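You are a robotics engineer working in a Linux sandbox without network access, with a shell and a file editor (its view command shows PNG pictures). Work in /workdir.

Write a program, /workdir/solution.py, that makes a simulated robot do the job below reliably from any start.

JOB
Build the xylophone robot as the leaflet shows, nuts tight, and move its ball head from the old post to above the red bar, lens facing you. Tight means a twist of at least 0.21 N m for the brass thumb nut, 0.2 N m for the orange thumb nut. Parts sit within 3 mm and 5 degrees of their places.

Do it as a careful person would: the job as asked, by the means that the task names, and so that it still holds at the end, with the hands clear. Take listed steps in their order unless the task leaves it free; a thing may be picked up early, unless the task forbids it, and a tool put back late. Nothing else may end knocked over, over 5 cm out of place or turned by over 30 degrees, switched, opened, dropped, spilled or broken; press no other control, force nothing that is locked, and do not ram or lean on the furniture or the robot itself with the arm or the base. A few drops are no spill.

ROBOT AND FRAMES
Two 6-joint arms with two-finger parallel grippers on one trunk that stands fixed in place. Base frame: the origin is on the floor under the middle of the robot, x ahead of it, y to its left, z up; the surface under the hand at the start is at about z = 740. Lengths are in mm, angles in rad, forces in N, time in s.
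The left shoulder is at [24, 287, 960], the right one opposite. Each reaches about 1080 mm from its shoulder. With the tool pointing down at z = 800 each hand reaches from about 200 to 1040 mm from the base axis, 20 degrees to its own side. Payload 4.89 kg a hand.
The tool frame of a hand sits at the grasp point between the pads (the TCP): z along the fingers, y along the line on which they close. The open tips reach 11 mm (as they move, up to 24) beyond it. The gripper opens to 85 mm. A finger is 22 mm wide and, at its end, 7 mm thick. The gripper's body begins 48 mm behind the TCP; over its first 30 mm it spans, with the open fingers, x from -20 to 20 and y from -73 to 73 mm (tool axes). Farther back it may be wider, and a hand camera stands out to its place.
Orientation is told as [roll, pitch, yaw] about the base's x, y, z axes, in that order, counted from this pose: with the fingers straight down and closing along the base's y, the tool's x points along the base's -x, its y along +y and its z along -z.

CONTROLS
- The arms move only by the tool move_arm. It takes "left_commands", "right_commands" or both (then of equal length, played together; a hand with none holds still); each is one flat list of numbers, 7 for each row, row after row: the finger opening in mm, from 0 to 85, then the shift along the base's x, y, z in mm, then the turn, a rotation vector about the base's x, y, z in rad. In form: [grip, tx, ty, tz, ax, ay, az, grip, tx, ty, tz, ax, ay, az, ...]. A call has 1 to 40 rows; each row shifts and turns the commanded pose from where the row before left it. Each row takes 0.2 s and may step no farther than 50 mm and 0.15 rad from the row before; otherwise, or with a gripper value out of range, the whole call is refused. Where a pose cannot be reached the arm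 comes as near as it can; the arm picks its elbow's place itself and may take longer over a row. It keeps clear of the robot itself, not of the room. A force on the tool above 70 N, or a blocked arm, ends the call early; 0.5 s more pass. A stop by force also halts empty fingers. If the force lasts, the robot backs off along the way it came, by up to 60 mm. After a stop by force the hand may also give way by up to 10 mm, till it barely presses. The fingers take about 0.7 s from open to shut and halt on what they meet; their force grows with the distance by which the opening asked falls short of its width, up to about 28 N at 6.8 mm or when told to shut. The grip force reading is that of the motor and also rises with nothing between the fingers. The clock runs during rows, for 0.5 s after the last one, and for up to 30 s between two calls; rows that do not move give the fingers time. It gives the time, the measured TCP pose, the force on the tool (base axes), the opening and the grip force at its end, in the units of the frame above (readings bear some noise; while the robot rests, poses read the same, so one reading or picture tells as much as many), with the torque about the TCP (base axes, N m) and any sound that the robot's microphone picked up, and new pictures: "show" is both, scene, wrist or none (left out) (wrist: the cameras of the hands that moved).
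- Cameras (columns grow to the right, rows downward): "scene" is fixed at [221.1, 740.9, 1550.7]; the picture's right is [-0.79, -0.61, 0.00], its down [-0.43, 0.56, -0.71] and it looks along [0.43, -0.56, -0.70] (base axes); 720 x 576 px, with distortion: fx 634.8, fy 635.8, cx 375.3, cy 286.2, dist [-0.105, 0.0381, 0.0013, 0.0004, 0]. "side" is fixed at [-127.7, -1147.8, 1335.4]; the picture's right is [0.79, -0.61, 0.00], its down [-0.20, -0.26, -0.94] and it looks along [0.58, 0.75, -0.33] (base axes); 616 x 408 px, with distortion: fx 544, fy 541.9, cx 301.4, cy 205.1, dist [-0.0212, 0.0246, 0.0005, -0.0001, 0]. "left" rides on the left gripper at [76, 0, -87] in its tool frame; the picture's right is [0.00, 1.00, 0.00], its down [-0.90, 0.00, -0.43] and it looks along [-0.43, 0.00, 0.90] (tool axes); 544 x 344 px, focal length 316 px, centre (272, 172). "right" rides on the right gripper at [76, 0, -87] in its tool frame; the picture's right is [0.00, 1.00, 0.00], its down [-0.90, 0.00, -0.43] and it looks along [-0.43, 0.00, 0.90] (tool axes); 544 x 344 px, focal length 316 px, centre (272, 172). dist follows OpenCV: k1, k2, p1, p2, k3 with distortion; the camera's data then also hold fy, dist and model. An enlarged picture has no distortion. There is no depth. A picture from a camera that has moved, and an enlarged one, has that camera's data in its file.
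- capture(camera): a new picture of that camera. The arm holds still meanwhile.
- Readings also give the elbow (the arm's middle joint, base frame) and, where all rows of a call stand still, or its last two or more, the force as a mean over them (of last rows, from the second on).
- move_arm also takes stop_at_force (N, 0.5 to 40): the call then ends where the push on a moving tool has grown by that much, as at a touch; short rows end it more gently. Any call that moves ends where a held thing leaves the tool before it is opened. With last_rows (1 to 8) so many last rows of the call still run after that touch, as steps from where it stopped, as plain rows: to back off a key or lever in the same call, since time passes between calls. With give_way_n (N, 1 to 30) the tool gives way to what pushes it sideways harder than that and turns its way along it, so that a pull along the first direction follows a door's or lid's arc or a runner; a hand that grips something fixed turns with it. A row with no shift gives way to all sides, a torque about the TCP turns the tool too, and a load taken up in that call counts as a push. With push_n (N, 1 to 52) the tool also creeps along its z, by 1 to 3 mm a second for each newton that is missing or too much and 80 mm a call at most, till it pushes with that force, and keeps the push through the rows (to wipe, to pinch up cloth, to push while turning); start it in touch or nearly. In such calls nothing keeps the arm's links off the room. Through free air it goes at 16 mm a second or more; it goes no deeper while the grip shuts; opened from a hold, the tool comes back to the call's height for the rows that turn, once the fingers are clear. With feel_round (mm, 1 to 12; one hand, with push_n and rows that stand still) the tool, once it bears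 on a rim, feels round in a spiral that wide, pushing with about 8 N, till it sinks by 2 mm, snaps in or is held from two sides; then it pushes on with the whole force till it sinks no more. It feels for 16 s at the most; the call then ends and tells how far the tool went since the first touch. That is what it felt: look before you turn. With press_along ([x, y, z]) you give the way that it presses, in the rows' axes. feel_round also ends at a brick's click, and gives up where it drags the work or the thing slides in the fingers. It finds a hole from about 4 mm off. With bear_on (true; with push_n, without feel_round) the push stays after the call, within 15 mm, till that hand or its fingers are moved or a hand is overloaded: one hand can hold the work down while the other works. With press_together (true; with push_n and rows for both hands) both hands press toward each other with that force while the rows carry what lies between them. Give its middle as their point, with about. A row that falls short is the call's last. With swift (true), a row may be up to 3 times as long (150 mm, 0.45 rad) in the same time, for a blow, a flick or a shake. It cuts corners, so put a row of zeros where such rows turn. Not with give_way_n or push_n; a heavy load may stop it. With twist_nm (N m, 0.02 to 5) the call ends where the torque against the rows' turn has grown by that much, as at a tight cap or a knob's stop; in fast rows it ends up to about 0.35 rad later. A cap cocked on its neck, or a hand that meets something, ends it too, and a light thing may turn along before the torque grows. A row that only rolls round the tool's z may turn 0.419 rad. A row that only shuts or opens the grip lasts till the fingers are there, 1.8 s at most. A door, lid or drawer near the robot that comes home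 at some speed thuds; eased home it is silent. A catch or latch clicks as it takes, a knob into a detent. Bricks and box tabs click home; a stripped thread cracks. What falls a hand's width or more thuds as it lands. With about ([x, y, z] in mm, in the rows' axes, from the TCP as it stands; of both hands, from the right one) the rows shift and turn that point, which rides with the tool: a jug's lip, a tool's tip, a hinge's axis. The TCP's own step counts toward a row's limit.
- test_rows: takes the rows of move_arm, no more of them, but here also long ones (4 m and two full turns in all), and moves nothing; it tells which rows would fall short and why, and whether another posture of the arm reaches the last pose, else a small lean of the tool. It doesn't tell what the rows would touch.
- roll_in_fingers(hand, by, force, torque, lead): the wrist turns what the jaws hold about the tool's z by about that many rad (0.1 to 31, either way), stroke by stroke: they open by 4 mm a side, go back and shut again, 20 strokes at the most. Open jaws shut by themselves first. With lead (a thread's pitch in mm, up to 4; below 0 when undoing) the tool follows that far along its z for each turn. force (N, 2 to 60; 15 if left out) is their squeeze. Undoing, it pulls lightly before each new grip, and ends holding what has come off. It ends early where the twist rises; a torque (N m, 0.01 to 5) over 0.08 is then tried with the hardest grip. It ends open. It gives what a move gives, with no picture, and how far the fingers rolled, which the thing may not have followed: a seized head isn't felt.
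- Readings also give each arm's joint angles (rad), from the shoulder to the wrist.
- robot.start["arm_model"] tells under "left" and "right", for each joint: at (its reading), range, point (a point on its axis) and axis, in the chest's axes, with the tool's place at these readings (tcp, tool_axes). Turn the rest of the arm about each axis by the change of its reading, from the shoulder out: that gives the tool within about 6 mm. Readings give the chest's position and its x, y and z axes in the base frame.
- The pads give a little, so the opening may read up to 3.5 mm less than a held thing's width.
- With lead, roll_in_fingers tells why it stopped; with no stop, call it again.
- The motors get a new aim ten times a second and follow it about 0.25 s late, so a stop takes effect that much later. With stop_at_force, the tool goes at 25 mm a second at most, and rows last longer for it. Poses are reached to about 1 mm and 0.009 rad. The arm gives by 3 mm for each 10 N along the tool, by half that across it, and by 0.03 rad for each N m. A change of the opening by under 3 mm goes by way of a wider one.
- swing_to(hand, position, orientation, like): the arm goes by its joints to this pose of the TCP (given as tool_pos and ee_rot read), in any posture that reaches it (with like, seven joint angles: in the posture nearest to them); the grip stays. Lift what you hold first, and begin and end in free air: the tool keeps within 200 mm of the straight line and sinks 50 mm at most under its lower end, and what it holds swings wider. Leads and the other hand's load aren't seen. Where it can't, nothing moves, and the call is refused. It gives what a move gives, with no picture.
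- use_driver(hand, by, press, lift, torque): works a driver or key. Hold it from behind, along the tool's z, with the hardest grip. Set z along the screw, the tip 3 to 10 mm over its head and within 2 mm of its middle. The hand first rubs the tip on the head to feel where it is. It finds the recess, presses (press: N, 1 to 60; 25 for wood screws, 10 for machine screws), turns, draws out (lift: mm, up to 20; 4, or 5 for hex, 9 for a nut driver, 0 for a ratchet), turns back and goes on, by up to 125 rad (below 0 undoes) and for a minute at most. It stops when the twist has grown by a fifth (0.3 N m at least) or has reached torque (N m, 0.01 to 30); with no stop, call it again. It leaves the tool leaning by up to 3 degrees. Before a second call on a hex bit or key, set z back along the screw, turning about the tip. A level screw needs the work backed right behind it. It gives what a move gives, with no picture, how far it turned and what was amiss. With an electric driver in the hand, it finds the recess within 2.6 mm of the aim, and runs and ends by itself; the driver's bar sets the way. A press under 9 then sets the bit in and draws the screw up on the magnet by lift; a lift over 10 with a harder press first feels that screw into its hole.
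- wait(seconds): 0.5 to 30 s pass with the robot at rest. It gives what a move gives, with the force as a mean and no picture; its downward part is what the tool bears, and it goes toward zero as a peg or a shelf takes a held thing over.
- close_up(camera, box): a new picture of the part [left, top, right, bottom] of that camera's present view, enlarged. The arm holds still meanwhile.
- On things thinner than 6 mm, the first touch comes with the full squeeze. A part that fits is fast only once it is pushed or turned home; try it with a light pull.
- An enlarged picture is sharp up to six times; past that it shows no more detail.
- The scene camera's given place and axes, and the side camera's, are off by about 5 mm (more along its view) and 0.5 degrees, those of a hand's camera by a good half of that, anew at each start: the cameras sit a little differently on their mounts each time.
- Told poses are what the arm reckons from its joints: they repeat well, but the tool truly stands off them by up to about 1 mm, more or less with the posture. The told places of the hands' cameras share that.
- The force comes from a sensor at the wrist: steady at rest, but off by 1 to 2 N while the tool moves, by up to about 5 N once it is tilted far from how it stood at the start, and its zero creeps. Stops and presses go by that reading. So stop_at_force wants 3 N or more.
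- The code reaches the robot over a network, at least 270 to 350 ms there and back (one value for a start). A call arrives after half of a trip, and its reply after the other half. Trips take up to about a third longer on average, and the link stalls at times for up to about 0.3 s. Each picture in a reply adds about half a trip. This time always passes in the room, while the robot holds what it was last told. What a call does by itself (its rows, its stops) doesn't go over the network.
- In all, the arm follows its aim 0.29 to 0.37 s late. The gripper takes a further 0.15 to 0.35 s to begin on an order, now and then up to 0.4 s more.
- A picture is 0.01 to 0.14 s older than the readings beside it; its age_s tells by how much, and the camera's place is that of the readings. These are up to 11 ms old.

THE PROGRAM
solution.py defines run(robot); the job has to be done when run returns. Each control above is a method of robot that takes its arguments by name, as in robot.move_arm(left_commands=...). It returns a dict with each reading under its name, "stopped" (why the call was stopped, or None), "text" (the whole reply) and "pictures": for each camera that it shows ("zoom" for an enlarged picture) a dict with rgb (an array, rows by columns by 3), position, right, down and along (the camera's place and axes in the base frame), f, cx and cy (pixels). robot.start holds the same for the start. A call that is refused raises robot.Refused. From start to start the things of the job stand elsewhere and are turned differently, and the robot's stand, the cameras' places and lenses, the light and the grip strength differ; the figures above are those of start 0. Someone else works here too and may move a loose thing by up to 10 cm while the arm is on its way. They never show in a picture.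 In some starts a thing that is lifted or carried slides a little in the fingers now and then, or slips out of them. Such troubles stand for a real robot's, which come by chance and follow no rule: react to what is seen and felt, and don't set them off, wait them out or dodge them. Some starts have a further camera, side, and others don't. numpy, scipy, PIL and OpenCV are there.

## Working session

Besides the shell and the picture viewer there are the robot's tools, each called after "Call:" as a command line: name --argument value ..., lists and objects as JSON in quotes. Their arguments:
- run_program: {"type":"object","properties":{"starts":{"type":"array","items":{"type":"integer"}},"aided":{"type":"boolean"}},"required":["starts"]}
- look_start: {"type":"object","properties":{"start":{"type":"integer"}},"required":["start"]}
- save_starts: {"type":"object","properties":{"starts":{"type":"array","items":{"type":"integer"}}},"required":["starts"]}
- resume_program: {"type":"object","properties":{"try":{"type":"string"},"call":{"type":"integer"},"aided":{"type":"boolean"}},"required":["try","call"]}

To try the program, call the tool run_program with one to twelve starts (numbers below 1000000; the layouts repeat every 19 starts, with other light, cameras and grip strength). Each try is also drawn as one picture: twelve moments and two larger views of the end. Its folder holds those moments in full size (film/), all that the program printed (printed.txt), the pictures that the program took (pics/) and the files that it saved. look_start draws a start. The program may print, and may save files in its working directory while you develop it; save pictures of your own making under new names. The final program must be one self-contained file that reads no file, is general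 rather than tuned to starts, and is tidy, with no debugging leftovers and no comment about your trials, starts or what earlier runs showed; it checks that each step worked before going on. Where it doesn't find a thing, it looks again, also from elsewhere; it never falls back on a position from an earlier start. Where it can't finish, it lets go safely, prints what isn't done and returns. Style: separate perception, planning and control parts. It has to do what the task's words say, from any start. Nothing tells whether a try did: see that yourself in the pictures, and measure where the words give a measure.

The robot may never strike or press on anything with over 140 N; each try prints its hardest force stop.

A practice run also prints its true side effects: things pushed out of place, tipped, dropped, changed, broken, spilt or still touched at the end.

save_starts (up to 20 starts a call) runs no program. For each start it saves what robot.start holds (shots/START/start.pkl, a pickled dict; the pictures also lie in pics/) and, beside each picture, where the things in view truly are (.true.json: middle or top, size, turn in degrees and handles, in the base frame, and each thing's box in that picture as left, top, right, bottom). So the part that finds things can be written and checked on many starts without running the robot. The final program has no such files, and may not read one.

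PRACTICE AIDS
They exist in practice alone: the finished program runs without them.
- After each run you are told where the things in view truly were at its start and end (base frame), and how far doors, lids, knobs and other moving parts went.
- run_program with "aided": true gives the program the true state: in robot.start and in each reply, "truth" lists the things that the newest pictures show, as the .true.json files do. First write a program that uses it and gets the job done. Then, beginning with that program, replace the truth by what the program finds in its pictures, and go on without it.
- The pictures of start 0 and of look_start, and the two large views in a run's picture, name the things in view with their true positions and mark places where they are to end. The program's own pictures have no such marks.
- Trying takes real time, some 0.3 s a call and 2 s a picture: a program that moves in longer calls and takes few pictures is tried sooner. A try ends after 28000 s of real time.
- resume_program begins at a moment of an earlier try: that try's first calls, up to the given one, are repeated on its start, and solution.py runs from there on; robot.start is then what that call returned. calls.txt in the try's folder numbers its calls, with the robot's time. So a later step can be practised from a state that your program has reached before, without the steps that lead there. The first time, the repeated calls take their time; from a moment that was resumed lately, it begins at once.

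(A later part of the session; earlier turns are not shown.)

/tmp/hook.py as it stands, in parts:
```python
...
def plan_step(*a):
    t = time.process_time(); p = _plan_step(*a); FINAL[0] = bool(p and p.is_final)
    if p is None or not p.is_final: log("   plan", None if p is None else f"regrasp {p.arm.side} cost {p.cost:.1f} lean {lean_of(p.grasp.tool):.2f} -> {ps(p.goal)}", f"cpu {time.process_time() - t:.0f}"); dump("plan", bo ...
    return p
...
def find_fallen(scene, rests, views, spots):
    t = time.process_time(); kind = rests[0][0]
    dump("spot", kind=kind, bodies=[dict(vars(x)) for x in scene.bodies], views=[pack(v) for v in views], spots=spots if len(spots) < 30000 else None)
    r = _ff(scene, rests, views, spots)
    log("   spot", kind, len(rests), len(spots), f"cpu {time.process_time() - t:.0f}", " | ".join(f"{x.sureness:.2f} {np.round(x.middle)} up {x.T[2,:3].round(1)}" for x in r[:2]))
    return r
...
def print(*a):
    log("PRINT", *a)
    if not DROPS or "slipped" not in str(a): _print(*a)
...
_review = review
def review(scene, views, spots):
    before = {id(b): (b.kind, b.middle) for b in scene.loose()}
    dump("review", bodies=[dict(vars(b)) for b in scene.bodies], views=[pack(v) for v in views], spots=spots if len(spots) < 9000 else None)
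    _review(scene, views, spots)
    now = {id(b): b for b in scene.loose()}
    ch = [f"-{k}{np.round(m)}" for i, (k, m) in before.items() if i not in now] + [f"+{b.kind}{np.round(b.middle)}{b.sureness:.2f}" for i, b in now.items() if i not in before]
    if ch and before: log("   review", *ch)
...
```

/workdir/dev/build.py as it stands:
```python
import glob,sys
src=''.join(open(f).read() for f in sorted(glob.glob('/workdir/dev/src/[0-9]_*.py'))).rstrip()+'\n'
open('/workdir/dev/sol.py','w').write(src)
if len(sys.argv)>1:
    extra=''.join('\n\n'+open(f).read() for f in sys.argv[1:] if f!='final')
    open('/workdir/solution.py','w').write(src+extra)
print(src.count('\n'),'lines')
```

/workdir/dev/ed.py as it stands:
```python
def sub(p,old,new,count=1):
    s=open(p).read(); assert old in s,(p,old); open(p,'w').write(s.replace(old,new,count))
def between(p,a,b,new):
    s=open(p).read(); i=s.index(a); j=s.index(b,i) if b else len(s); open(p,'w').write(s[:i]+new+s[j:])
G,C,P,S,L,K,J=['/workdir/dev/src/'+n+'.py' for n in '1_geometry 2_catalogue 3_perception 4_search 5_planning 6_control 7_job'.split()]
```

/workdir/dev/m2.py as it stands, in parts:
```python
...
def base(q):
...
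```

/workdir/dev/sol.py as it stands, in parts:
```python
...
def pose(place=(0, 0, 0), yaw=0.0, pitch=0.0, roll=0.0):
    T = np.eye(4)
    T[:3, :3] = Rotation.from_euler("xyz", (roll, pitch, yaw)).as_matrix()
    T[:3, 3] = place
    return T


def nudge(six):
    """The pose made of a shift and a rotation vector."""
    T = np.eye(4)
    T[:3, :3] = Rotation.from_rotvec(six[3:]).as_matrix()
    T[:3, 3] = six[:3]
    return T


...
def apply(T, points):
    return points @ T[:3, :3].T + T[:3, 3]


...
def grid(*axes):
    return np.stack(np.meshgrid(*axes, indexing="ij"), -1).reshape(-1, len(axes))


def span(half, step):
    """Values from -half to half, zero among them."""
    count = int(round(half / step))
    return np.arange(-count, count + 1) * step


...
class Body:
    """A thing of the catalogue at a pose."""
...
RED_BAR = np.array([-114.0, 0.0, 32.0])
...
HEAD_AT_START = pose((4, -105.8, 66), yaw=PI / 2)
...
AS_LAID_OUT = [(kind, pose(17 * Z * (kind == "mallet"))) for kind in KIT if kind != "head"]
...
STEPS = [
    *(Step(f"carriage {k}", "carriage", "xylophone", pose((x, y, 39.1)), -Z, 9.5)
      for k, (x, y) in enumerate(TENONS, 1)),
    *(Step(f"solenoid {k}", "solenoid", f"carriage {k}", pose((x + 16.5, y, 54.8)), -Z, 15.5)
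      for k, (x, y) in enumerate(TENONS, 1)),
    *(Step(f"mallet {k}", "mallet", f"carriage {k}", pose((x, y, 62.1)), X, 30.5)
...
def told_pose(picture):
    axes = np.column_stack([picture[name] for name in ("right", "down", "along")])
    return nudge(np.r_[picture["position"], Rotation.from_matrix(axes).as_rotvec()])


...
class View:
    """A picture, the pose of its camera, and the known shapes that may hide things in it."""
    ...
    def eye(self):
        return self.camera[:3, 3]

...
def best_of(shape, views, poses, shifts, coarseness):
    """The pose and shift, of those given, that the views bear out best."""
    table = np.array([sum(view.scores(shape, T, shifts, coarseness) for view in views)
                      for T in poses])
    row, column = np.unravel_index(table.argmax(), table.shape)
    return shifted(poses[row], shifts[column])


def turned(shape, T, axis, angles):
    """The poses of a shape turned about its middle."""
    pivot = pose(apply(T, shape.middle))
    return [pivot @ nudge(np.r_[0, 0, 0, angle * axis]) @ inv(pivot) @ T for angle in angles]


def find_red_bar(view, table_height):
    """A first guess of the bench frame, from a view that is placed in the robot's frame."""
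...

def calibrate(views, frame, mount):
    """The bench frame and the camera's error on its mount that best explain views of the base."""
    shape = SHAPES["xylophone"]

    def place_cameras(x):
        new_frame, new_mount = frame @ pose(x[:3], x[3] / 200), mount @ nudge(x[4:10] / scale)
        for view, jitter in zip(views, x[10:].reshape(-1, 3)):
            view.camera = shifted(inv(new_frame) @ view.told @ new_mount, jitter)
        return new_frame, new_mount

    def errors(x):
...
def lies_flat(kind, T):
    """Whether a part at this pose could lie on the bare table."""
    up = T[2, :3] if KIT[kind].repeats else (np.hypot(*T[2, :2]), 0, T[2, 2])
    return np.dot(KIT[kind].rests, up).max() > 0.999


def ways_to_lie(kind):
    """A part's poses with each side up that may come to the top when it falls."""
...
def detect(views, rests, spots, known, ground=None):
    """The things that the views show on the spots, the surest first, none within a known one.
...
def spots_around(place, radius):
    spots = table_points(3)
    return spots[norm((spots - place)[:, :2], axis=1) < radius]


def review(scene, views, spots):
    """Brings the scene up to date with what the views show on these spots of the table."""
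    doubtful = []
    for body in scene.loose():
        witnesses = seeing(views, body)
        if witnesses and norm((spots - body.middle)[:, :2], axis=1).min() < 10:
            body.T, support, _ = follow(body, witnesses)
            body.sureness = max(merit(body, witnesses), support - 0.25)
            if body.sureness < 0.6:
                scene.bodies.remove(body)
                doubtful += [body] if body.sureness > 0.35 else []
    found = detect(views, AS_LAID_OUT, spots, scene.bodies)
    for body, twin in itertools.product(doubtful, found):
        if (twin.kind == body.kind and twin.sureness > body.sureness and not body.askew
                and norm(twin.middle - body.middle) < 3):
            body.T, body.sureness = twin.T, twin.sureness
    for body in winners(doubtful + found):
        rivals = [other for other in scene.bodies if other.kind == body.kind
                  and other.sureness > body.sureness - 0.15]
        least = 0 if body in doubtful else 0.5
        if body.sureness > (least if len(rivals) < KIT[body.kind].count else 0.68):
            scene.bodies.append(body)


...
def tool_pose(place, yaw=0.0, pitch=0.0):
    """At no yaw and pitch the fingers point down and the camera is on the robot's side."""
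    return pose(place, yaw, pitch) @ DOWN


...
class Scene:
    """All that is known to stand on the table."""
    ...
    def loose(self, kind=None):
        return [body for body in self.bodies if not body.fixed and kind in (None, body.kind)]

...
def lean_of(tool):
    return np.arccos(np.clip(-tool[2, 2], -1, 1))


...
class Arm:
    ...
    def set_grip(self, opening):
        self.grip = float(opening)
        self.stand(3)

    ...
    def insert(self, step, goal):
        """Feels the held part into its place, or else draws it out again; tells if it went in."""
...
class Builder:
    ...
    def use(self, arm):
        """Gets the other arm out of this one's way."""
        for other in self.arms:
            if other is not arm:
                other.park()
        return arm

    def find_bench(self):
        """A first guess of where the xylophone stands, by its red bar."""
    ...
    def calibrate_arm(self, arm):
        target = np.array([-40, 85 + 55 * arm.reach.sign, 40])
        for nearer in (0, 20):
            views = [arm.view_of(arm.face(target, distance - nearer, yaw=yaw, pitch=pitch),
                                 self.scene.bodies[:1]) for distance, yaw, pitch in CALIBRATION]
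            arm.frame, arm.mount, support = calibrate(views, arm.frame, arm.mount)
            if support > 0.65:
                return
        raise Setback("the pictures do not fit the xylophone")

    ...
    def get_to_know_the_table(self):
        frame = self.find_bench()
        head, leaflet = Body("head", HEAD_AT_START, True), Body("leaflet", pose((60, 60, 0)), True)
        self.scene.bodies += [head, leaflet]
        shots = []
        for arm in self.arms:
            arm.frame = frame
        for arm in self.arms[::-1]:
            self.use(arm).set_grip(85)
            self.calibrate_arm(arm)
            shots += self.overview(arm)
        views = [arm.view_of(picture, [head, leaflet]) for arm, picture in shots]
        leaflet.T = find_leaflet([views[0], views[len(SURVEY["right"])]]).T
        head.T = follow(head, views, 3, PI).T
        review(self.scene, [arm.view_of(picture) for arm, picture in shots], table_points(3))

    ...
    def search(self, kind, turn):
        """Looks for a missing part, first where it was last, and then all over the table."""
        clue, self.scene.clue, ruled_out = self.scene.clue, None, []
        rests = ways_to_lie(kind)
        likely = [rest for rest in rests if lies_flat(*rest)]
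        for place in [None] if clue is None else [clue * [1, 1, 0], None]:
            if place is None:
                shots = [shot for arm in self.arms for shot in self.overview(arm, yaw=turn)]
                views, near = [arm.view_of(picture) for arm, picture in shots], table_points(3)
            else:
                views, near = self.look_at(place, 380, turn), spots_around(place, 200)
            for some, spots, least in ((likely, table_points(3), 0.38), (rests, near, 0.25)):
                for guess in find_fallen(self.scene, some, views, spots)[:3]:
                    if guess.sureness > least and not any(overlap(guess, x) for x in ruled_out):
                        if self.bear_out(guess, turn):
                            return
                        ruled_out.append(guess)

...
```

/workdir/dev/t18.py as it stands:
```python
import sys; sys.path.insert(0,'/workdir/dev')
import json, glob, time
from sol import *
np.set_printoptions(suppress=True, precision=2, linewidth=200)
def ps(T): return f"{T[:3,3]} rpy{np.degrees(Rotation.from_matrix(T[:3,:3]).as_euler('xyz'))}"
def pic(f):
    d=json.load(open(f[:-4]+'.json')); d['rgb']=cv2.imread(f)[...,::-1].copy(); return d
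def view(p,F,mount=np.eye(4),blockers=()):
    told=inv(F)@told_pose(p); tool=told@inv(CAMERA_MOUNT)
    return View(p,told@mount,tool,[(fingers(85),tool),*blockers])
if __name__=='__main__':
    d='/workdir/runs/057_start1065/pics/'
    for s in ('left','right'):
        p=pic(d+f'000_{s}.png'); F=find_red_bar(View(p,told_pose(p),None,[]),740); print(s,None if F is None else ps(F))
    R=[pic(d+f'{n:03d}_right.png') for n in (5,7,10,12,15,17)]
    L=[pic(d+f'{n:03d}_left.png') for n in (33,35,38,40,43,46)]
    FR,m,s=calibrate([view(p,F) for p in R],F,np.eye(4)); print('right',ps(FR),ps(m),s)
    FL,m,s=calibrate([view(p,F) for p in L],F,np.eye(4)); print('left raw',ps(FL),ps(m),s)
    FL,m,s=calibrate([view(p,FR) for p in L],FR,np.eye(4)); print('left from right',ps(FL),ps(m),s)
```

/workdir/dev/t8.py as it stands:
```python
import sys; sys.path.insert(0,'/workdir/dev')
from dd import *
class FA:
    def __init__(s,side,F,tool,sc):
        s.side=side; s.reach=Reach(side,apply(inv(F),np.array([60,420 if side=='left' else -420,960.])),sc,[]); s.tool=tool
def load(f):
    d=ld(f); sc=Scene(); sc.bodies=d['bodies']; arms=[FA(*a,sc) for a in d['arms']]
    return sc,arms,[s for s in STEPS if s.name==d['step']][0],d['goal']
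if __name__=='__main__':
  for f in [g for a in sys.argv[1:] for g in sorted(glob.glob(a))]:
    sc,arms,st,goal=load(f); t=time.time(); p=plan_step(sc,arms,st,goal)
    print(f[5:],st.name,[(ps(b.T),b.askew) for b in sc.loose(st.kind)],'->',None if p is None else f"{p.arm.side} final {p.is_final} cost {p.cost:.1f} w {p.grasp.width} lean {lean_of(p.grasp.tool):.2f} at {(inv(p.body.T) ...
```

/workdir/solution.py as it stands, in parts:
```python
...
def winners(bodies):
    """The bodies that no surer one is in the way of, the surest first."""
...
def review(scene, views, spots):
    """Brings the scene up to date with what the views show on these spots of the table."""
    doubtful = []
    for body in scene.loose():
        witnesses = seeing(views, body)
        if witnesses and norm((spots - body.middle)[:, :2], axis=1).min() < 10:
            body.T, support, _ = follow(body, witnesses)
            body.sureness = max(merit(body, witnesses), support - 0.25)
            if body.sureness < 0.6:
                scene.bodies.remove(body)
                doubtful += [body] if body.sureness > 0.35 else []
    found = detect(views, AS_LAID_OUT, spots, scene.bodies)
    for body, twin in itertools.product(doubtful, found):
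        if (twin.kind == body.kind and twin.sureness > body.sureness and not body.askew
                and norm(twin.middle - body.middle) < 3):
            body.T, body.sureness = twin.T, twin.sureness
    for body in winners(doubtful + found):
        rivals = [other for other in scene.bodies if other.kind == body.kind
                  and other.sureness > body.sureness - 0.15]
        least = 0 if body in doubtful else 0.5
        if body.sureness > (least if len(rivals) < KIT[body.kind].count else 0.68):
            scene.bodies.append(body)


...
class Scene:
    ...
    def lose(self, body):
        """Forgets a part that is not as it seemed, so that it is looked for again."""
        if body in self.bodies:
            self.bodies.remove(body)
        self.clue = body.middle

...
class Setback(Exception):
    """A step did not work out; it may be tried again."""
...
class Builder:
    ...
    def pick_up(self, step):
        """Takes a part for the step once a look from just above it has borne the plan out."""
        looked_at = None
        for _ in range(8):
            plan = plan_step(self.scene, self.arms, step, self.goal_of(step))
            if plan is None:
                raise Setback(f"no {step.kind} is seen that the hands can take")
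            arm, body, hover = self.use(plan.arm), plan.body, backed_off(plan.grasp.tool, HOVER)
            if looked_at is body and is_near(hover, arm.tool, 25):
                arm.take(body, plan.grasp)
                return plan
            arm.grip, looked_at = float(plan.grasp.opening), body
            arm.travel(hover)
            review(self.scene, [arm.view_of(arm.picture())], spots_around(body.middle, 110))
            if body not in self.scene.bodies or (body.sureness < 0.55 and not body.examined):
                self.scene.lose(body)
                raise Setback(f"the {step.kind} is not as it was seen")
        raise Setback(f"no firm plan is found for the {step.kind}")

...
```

View /workdir/runs/057_start1062/film.png

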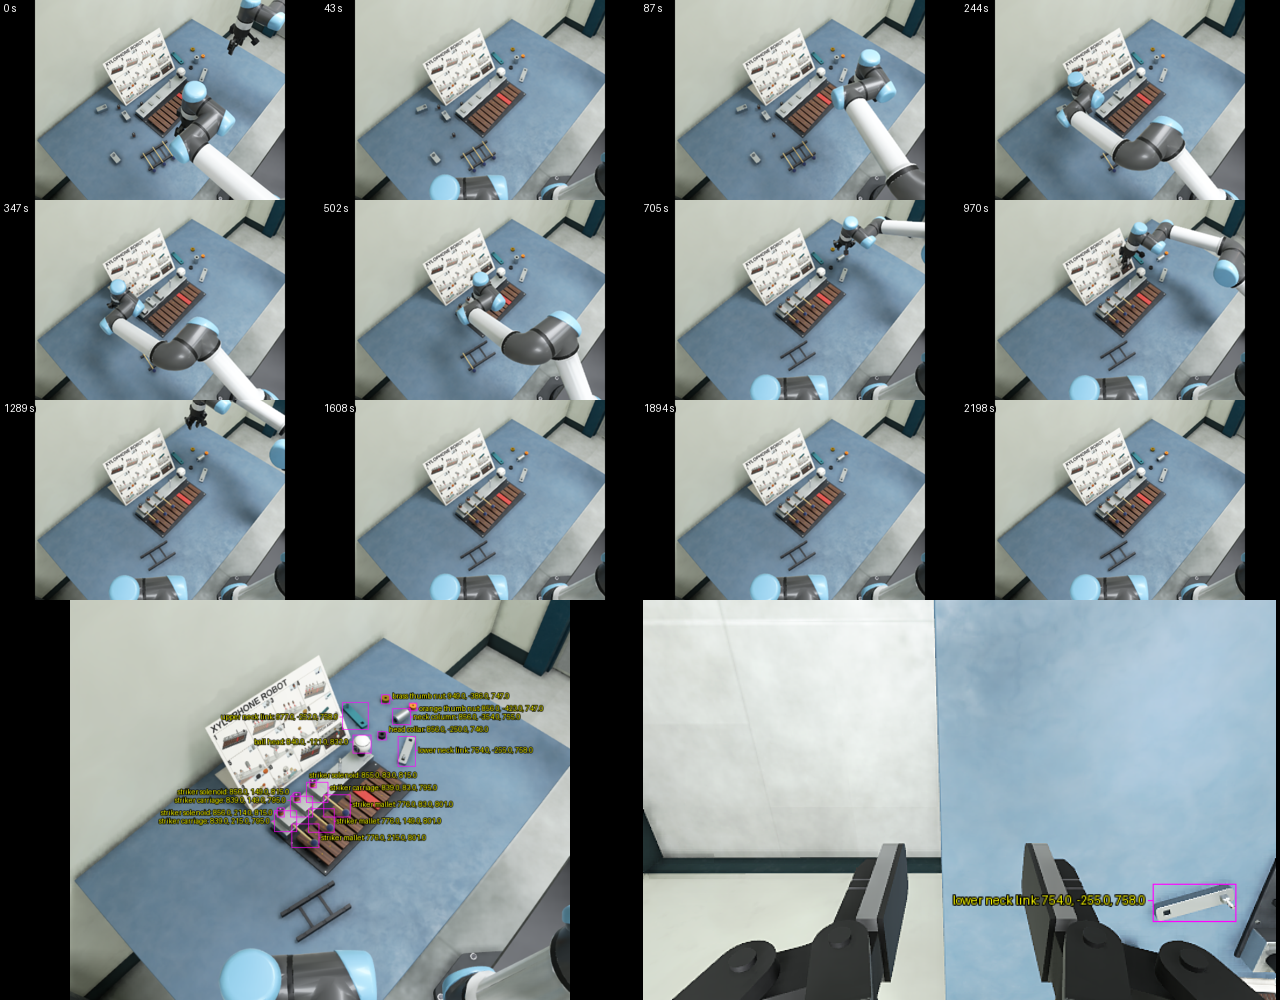

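```bash
cd /workdir; cat > /tmp/e6.py <<'EOF'
import sys; sys.path.insert(0, '/workdir/dev')
from ed import *
sub(P, '''def calibrate(views, frame, mount):
    """The bench frame and the camera's error on its mount that best explain views of the base."""
''', '''def calibrate(views, frame):
    """The bench frame and the camera's error on its mount that best explain views of the base."""
''')
sub(P, "pose(x[:3], x[3] / 200), mount @ nudge(x[4:10] / scale)", "pose(x[:3], x[3] / 200), nudge(x[4:10] / scale)")
sub(P, '''    place_cameras(x)
    poses = []
''', '''    turns = turned(shape, np.eye(4), Z, span(0.09, 0.01))
    frame = frame @ best_of(shape, views[:2], turns, grid(span(18, 2), span(18, 2), [0]), 3)
    place_cameras(x)
    poses = []
''')
sub(J, '''            arm.frame, arm.mount, support = calibrate(views, arm.frame, arm.mount)
            if support > 0.65:
                return
''', '''            frame, mount, support = calibrate(views, arm.frame)
            if support > 0.65:
                arm.frame, arm.mount = frame, mount
                return
''')
sub(J, '''        frame = self.find_bench()
        head, leaflet''', '''        left, right = self.arms
        left.frame = right.frame = self.find_bench()
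        head, leaflet''')
sub(J, '''        for arm in self.arms:
            arm.frame = frame
        for arm in self.arms[::-1]:
            self.use(arm).set_grip(85)
''', '''        for arm in (right, left):
            arm.frame = right.frame
            self.use(arm).set_grip(85)
''')
sub(S, '''def review(scene, views, spots):
    """Brings the scene up to date with what the views show on these spots of the table."""
''', '''def review(scene, views, spots, left_out=None):
    """Brings the scene up to date with what the views show on these spots of the table.

    New parts of the kind that is left out are not looked for.
    """
''')
sub(S, "    found = detect(views, AS_LAID_OUT, spots, scene.bodies)\n", "    found = detect(views, [x for x in AS_LAID_OUT if x[0] != left_out], spots, scene.bodies)\n")
sub(J, '''        """Looks for a missing part, first where it was last, and then all over the table."""
''', '''        """Looks for a missing part, first where it was last, and then all over the table.

        The other parts are looked over too, as it may have pushed one of them aside.
        """
''')
sub(J, '''            for some, spots, least in ((likely''', '''            review(self.scene, views, near, left_out=kind)
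            for some, spots, least in ((likely''')
sub('/workdir/dev/hook.py', "def review(scene, views, spots):", "def review(scene, views, spots, left_out=None):")
sub('/workdir/dev/hook.py', "    _review(scene, views, spots)", "    _review(scene, views, spots, left_out)")
EOF
python3 /tmp/e6.py; python3 dev/build.py; grep -n "class Body" -A22 dev/src/*.py | cut -d- -f3-
cat > dev/t19.py <<'EOF'
from t18 import *
rng=np.random.default_rng(0)
for s in (1065,1055,1062,1066,1058):
    d=f'/workdir/runs/057_start{s}/pics/'
    for side in ('left','right'):
        p=pic(d+f'000_{side}.png'); G=find_red_bar(View(p,told_pose(p),None,[]),740); F=G if G is not None or side=='left' else F
    for side in ('right','left'):
        ps_=[pic(f) for f in sorted(glob.glob(d+f'*_{side}.png'))[1:7]]
        t=time.time(); FR,m,su=calibrate([view(p,F) for p in ps_],F); out=f'{s} {side} {ps(FR)} {su:.2f} {time.time()-t:.0f}s'
        for k in range(2):
            G=FR@pose(RED_BAR)@pose((*rng.choice([-9,9],2),0),rng.choice([-.055,.055]))@pose(-RED_BAR)
            F2,m,su=calibrate([view(p,G) for p in ps_],G); out+=f' | {norm((F2-FR)[:3,3]):.2f} {su:.2f}'
        print(out,flush=True)
EOF
cat > dev/t20.py <<'EOF'
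from t18 import *
from t8 import FA
d='/workdir/runs/057_start1062/pics/'
F=pose((836,-16,740)); ps_=[pic(f) for f in sorted(glob.glob(d+'*_right.png'))[1:11]]
F,m,su=calibrate([view(p,F) for p in ps_[:6]],F)
def scene():
    sc=Scene(); sc.bodies+=[Body('head',HEAD_AT_START,True),Body('leaflet',pose((106,52,0),-.07),True)]+[Body(s.kind,s.place,True) for s in STEPS[:9]]; return sc
def views(sc,pp): return [view(p,F,m,[(b.shape,b.T) for b in sc.bodies if b.fixed]) for p in pp]
def show(sc): print('; '.join(f'{b.kind} {apply(F,b.middle).round()} {b.sureness:.2f}' for b in sc.loose()),flush=True)
sc=scene(); review(sc,views(sc,ps_[6:]),spots_around(np.array([30,-300,0]),250)); show(sc)
col=sc.loose('column')[0]; sc.bodies.remove(col)
pp=[pic(d+f'{n}_right.png') for n in (322,324,326)]; near=spots_around(col.middle,200); rests=ways_to_lie('column'); likely=[r for r in rests if lies_flat(*r)]
def f(): 
    r=find_fallen(sc,likely,views(sc,pp),near); print('  found',[(apply(F,b.middle).round(),b.T[2,:3].round(1),round(b.sureness,2)) for b in r[:3]],flush=True); return r
f(); t=time.time(); review(sc,views(sc,pp),near,'column'); print(time.time()-t); show(sc); r=f()
sc.bodies.append(r[0]); arms=[FA(s,F,inv(F)@tool_pose((430,620*k,1120)),sc) for s,k in (('left',1),('right',-1))]; st=STEPS[9]
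for k in range(3):
    p=plan_step(sc,arms,st,st.place); print(p and (p.arm.side,p.is_final,p.cost,lean_of(p.grasp.tool),ps(p.goal)))
    if not p or p.is_final: break
    p.body.T=p.goal; p.body.moved=True
EOF
cd dev; (timeout 170 python3 t19.py 2>&1 | tail -12) & (timeout 170 python3 t20.py 2>&1 | tail -20); wait
```

```text
2110 lines
dev/src/1_geometry.py:271:class Body:
    """A thing of the catalogue at a pose."""

    def __init__(self, kind, T, fixed=False, askew=False):
        self.kind, self.T, self.fixed = kind, T, fixed
        self.askew = askew  # whether its height and lean are in doubt
        self.sureness = 1.0
        self.examined = False  # whether it has been seen closely from several sides
        self.moved = False  # whether a hand has set it down on the open table
        self.exit = 20 * Z  # the shift that frees it from where it is
        self.thread = None  # the pitch of a thread that it may be caught on

    @property
    def shape(self):
        return SHAPES[self.kind]

    @property
    def middle(self):
        return apply(self.T, self.shape.middle)


brass nut [ 947. -386.  747.] 0.80; orange nut [ 855. -385.  747.] 0.80; collar [ 854. -251.  745.] 0.79; upper link [ 975. -253.  758.] 0.78; column [ 860. -312.  767.] 0.77; lower link [ 753. -255.  757.] 0.74
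  found [(array([ 862., -345.,  755.]), array([1., 0., 0.]), np.float64(0.3)), (array([ 921., -146.,  755.]), array([1., 0., 0.]), np.float64(0.28))]
7.73758339881897
brass nut [ 947. -387.  747.] 0.84; collar [ 854. -251.  745.] 0.83; upper link [ 975. -253.  758.] 0.73; lower link [ 753. -256.  757.] 0.79; orange nut [ 855. -424.  747.] 0.83
  found [(array([ 854., -355.,  755.]), array([1., 0., 0.]), np.float64(0.77)), (array([ 921., -146.,  755.]), array([1., 0., 0.]), np.float64(0.28))]
('right', False, np.float64(13.502217485770412), np.float64(0.6000000000000001), '[-110. -390.    0.] rpy[  0.   0. 135.]')
('right', True, np.float64(5.026389748286631), np.float64(0.0), '[ 0.   0.  39.1] rpy[  0.   0. 150.]')
1065 right [786.   -67.19 739.79] rpy[0.   0.   0.13] 0.85 3s | 0.02 0.84 | 0.01 0.84
1065 left [785.76 -66.6  740.29] rpy[ 0.    0.   -0.05] 0.85 3s | 0.02 0.85 | 0.30 0.86
1055 right [736.94 -16.56 739.87] rpy[0.   0.   0.06] 0.88 2s | 0.01 0.87 | 0.01 0.87
1055 left [735.79 -15.8  739.09] rpy[0.   0.   0.08] 0.88 2s | 0.18 0.88 | 0.18 0.88
1062 right [834.69 -17.12 739.11] rpy[ 0.    0.   -0.02] 0.81 4s | 0.01 0.80 | 0.01 0.80
1062 left [835.14 -16.62 739.45] rpy[ 0.    0.   -0.08] 0.89 2s | 0.02 0.88 | 0.01 0.88
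1066 right [735.92  34.23 739.97] rpy[0.   0.   0.04] 0.86 2s | 0.02 0.86 | 0.02 0.86
1066 left [735.87  33.21 739.62] rpy[0.   0.   0.02] 0.84 2s | 0.01 0.84 | 0.11 0.84
1058 right [736.69 -16.2  740.53] rpy[0.   0.   0.28] 0.84 2s | 0.03 0.84 | 0.02 0.84
1058 left [736.33 -15.45 740.42] rpy[ 0.    0.   -0.03] 0.85 2s | 0.18 0.85 | 0.20 0.85
```

```bash
cd /workdir; cat > /tmp/e7.py <<'EOF'
import sys; sys.path.insert(0, '/workdir/dev')
from ed import *
sub(S, "    New parts of the kind that is left out are not looked for.\n", "    No new part is added of the kind that is left out.\n")
sub(S, "    found = detect(views, [x for x in AS_LAID_OUT if x[0] != left_out], spots, scene.bodies)\n", "    found = detect(views, AS_LAID_OUT, spots, scene.bodies)\n")
sub(S, '''    for body in winners(doubtful + found):
''', '''    for body in winners(doubtful + found):
        if body.kind == left_out and body not in doubtful:
            continue
''')
sub(J, '''            if plan is None:
                raise Setback(f"no {step.kind} is seen''', '''            if plan is None:
                for body in self.scene.loose(step.kind):
                    self.scene.lose(body)
                raise Setback(f"no {step.kind} is seen''')
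EOF
python3 /tmp/e7.py; python3 dev/build.py; cd dev; timeout 170 python3 t20.py 2>&1 | tail -20; cd ..; cp -r dev/src dev/src_v12; python3 dev/build.py final; python3 -c "import solution"; awk 'length>100 {print FILENAME": "FNR}' solution.py; diff -r dev/src_v11 dev/src; md5sum solution.py
```

```text
2114 lines
brass nut [ 947. -386.  747.] 0.80; orange nut [ 855. -385.  747.] 0.80; collar [ 854. -251.  745.] 0.79; upper link [ 975. -253.  758.] 0.78; column [ 860. -312.  767.] 0.77; lower link [ 753. -255.  757.] 0.74
  found [(array([ 862., -345.,  755.]), array([1., 0., 0.]), np.float64(0.3)), (array([ 921., -146.,  755.]), array([1., 0., 0.]), np.float64(0.28))]
5.775614500045776
brass nut [ 947. -387.  747.] 0.84; collar [ 854. -251.  745.] 0.83; upper link [ 975. -253.  758.] 0.73; lower link [ 753. -256.  757.] 0.79; orange nut [ 855. -424.  747.] 0.83
  found [(array([ 854., -355.,  755.]), array([1., 0., 0.]), np.float64(0.77)), (array([ 921., -146.,  755.]), array([1., 0., 0.]), np.float64(0.28))]
('right', False, np.float64(13.502217485770412), np.float64(0.6000000000000001), '[-110. -390.    0.] rpy[  0.   0. 135.]')
('right', True, np.float64(5.026389748286631), np.float64(0.0), '[ 0.   0.  39.1] rpy[  0.   0. 150.]')
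2114 lines
diff -r dev/src_v11/3_perception.py dev/src/3_perception.py
286c286
< def calibrate(views, frame, mount):
---
> def calibrate(views, frame):
291c291
<         new_frame, new_mount = frame @ pose(x[:3], x[3] / 200), mount @ nudge(x[4:10] / scale)
---
>         new_frame, new_mount = frame @ pose(x[:3], x[3] / 200), nudge(x[4:10] / scale)
303a304,305
>     turns = turned(shape, np.eye(4), Z, span(0.09, 0.01))
>     frame = frame @ best_of(shape, views[:2], turns, grid(span(18, 2), span(18, 2), [0]), 3)
diff -r dev/src_v11/4_search.py dev/src/4_search.py
279,280c279,283
< def review(scene, views, spots):
<     """Brings the scene up to date with what the views show on these spots of the table."""
---
> def review(scene, views, spots, left_out=None):
>     """Brings the scene up to date with what the views show on these spots of the table.
> 
>     No new part is added of the kind that is left out.
>     """
295a299,300
>         if body.kind == left_out and body not in doubtful:
>             continue
diff -r dev/src_v11/7_job.py dev/src/7_job.py
47c47
<             arm.frame, arm.mount, support = calibrate(views, arm.frame, arm.mount)
---
>             frame, mount, support = calibrate(views, arm.frame)
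48a49
>                 arm.frame, arm.mount = frame, mount
57c58,59
<         frame = self.find_bench()
---
>         left, right = self.arms
>         left.frame = right.frame = self.find_bench()
61,63c63,64
<         for arm in self.arms:
<             arm.frame = frame
<         for arm in self.arms[::-1]:
---
>         for arm in (right, left):
>             arm.frame = right.frame
90c91,94
<         """Looks for a missing part, first where it was last, and then all over the table."""
---
>         """Looks for a missing part, first where it was last, and then all over the table.
> 
>         The other parts are looked over too, as it may have pushed one of them aside.
>         """
99a104
>             review(self.scene, views, near, left_out=kind)
117a123,124
>                 for body in self.scene.loose(step.kind):
>                     self.scene.lose(body)
5d0de0b17547c80d85865bcafd437cfb  solution.py
```

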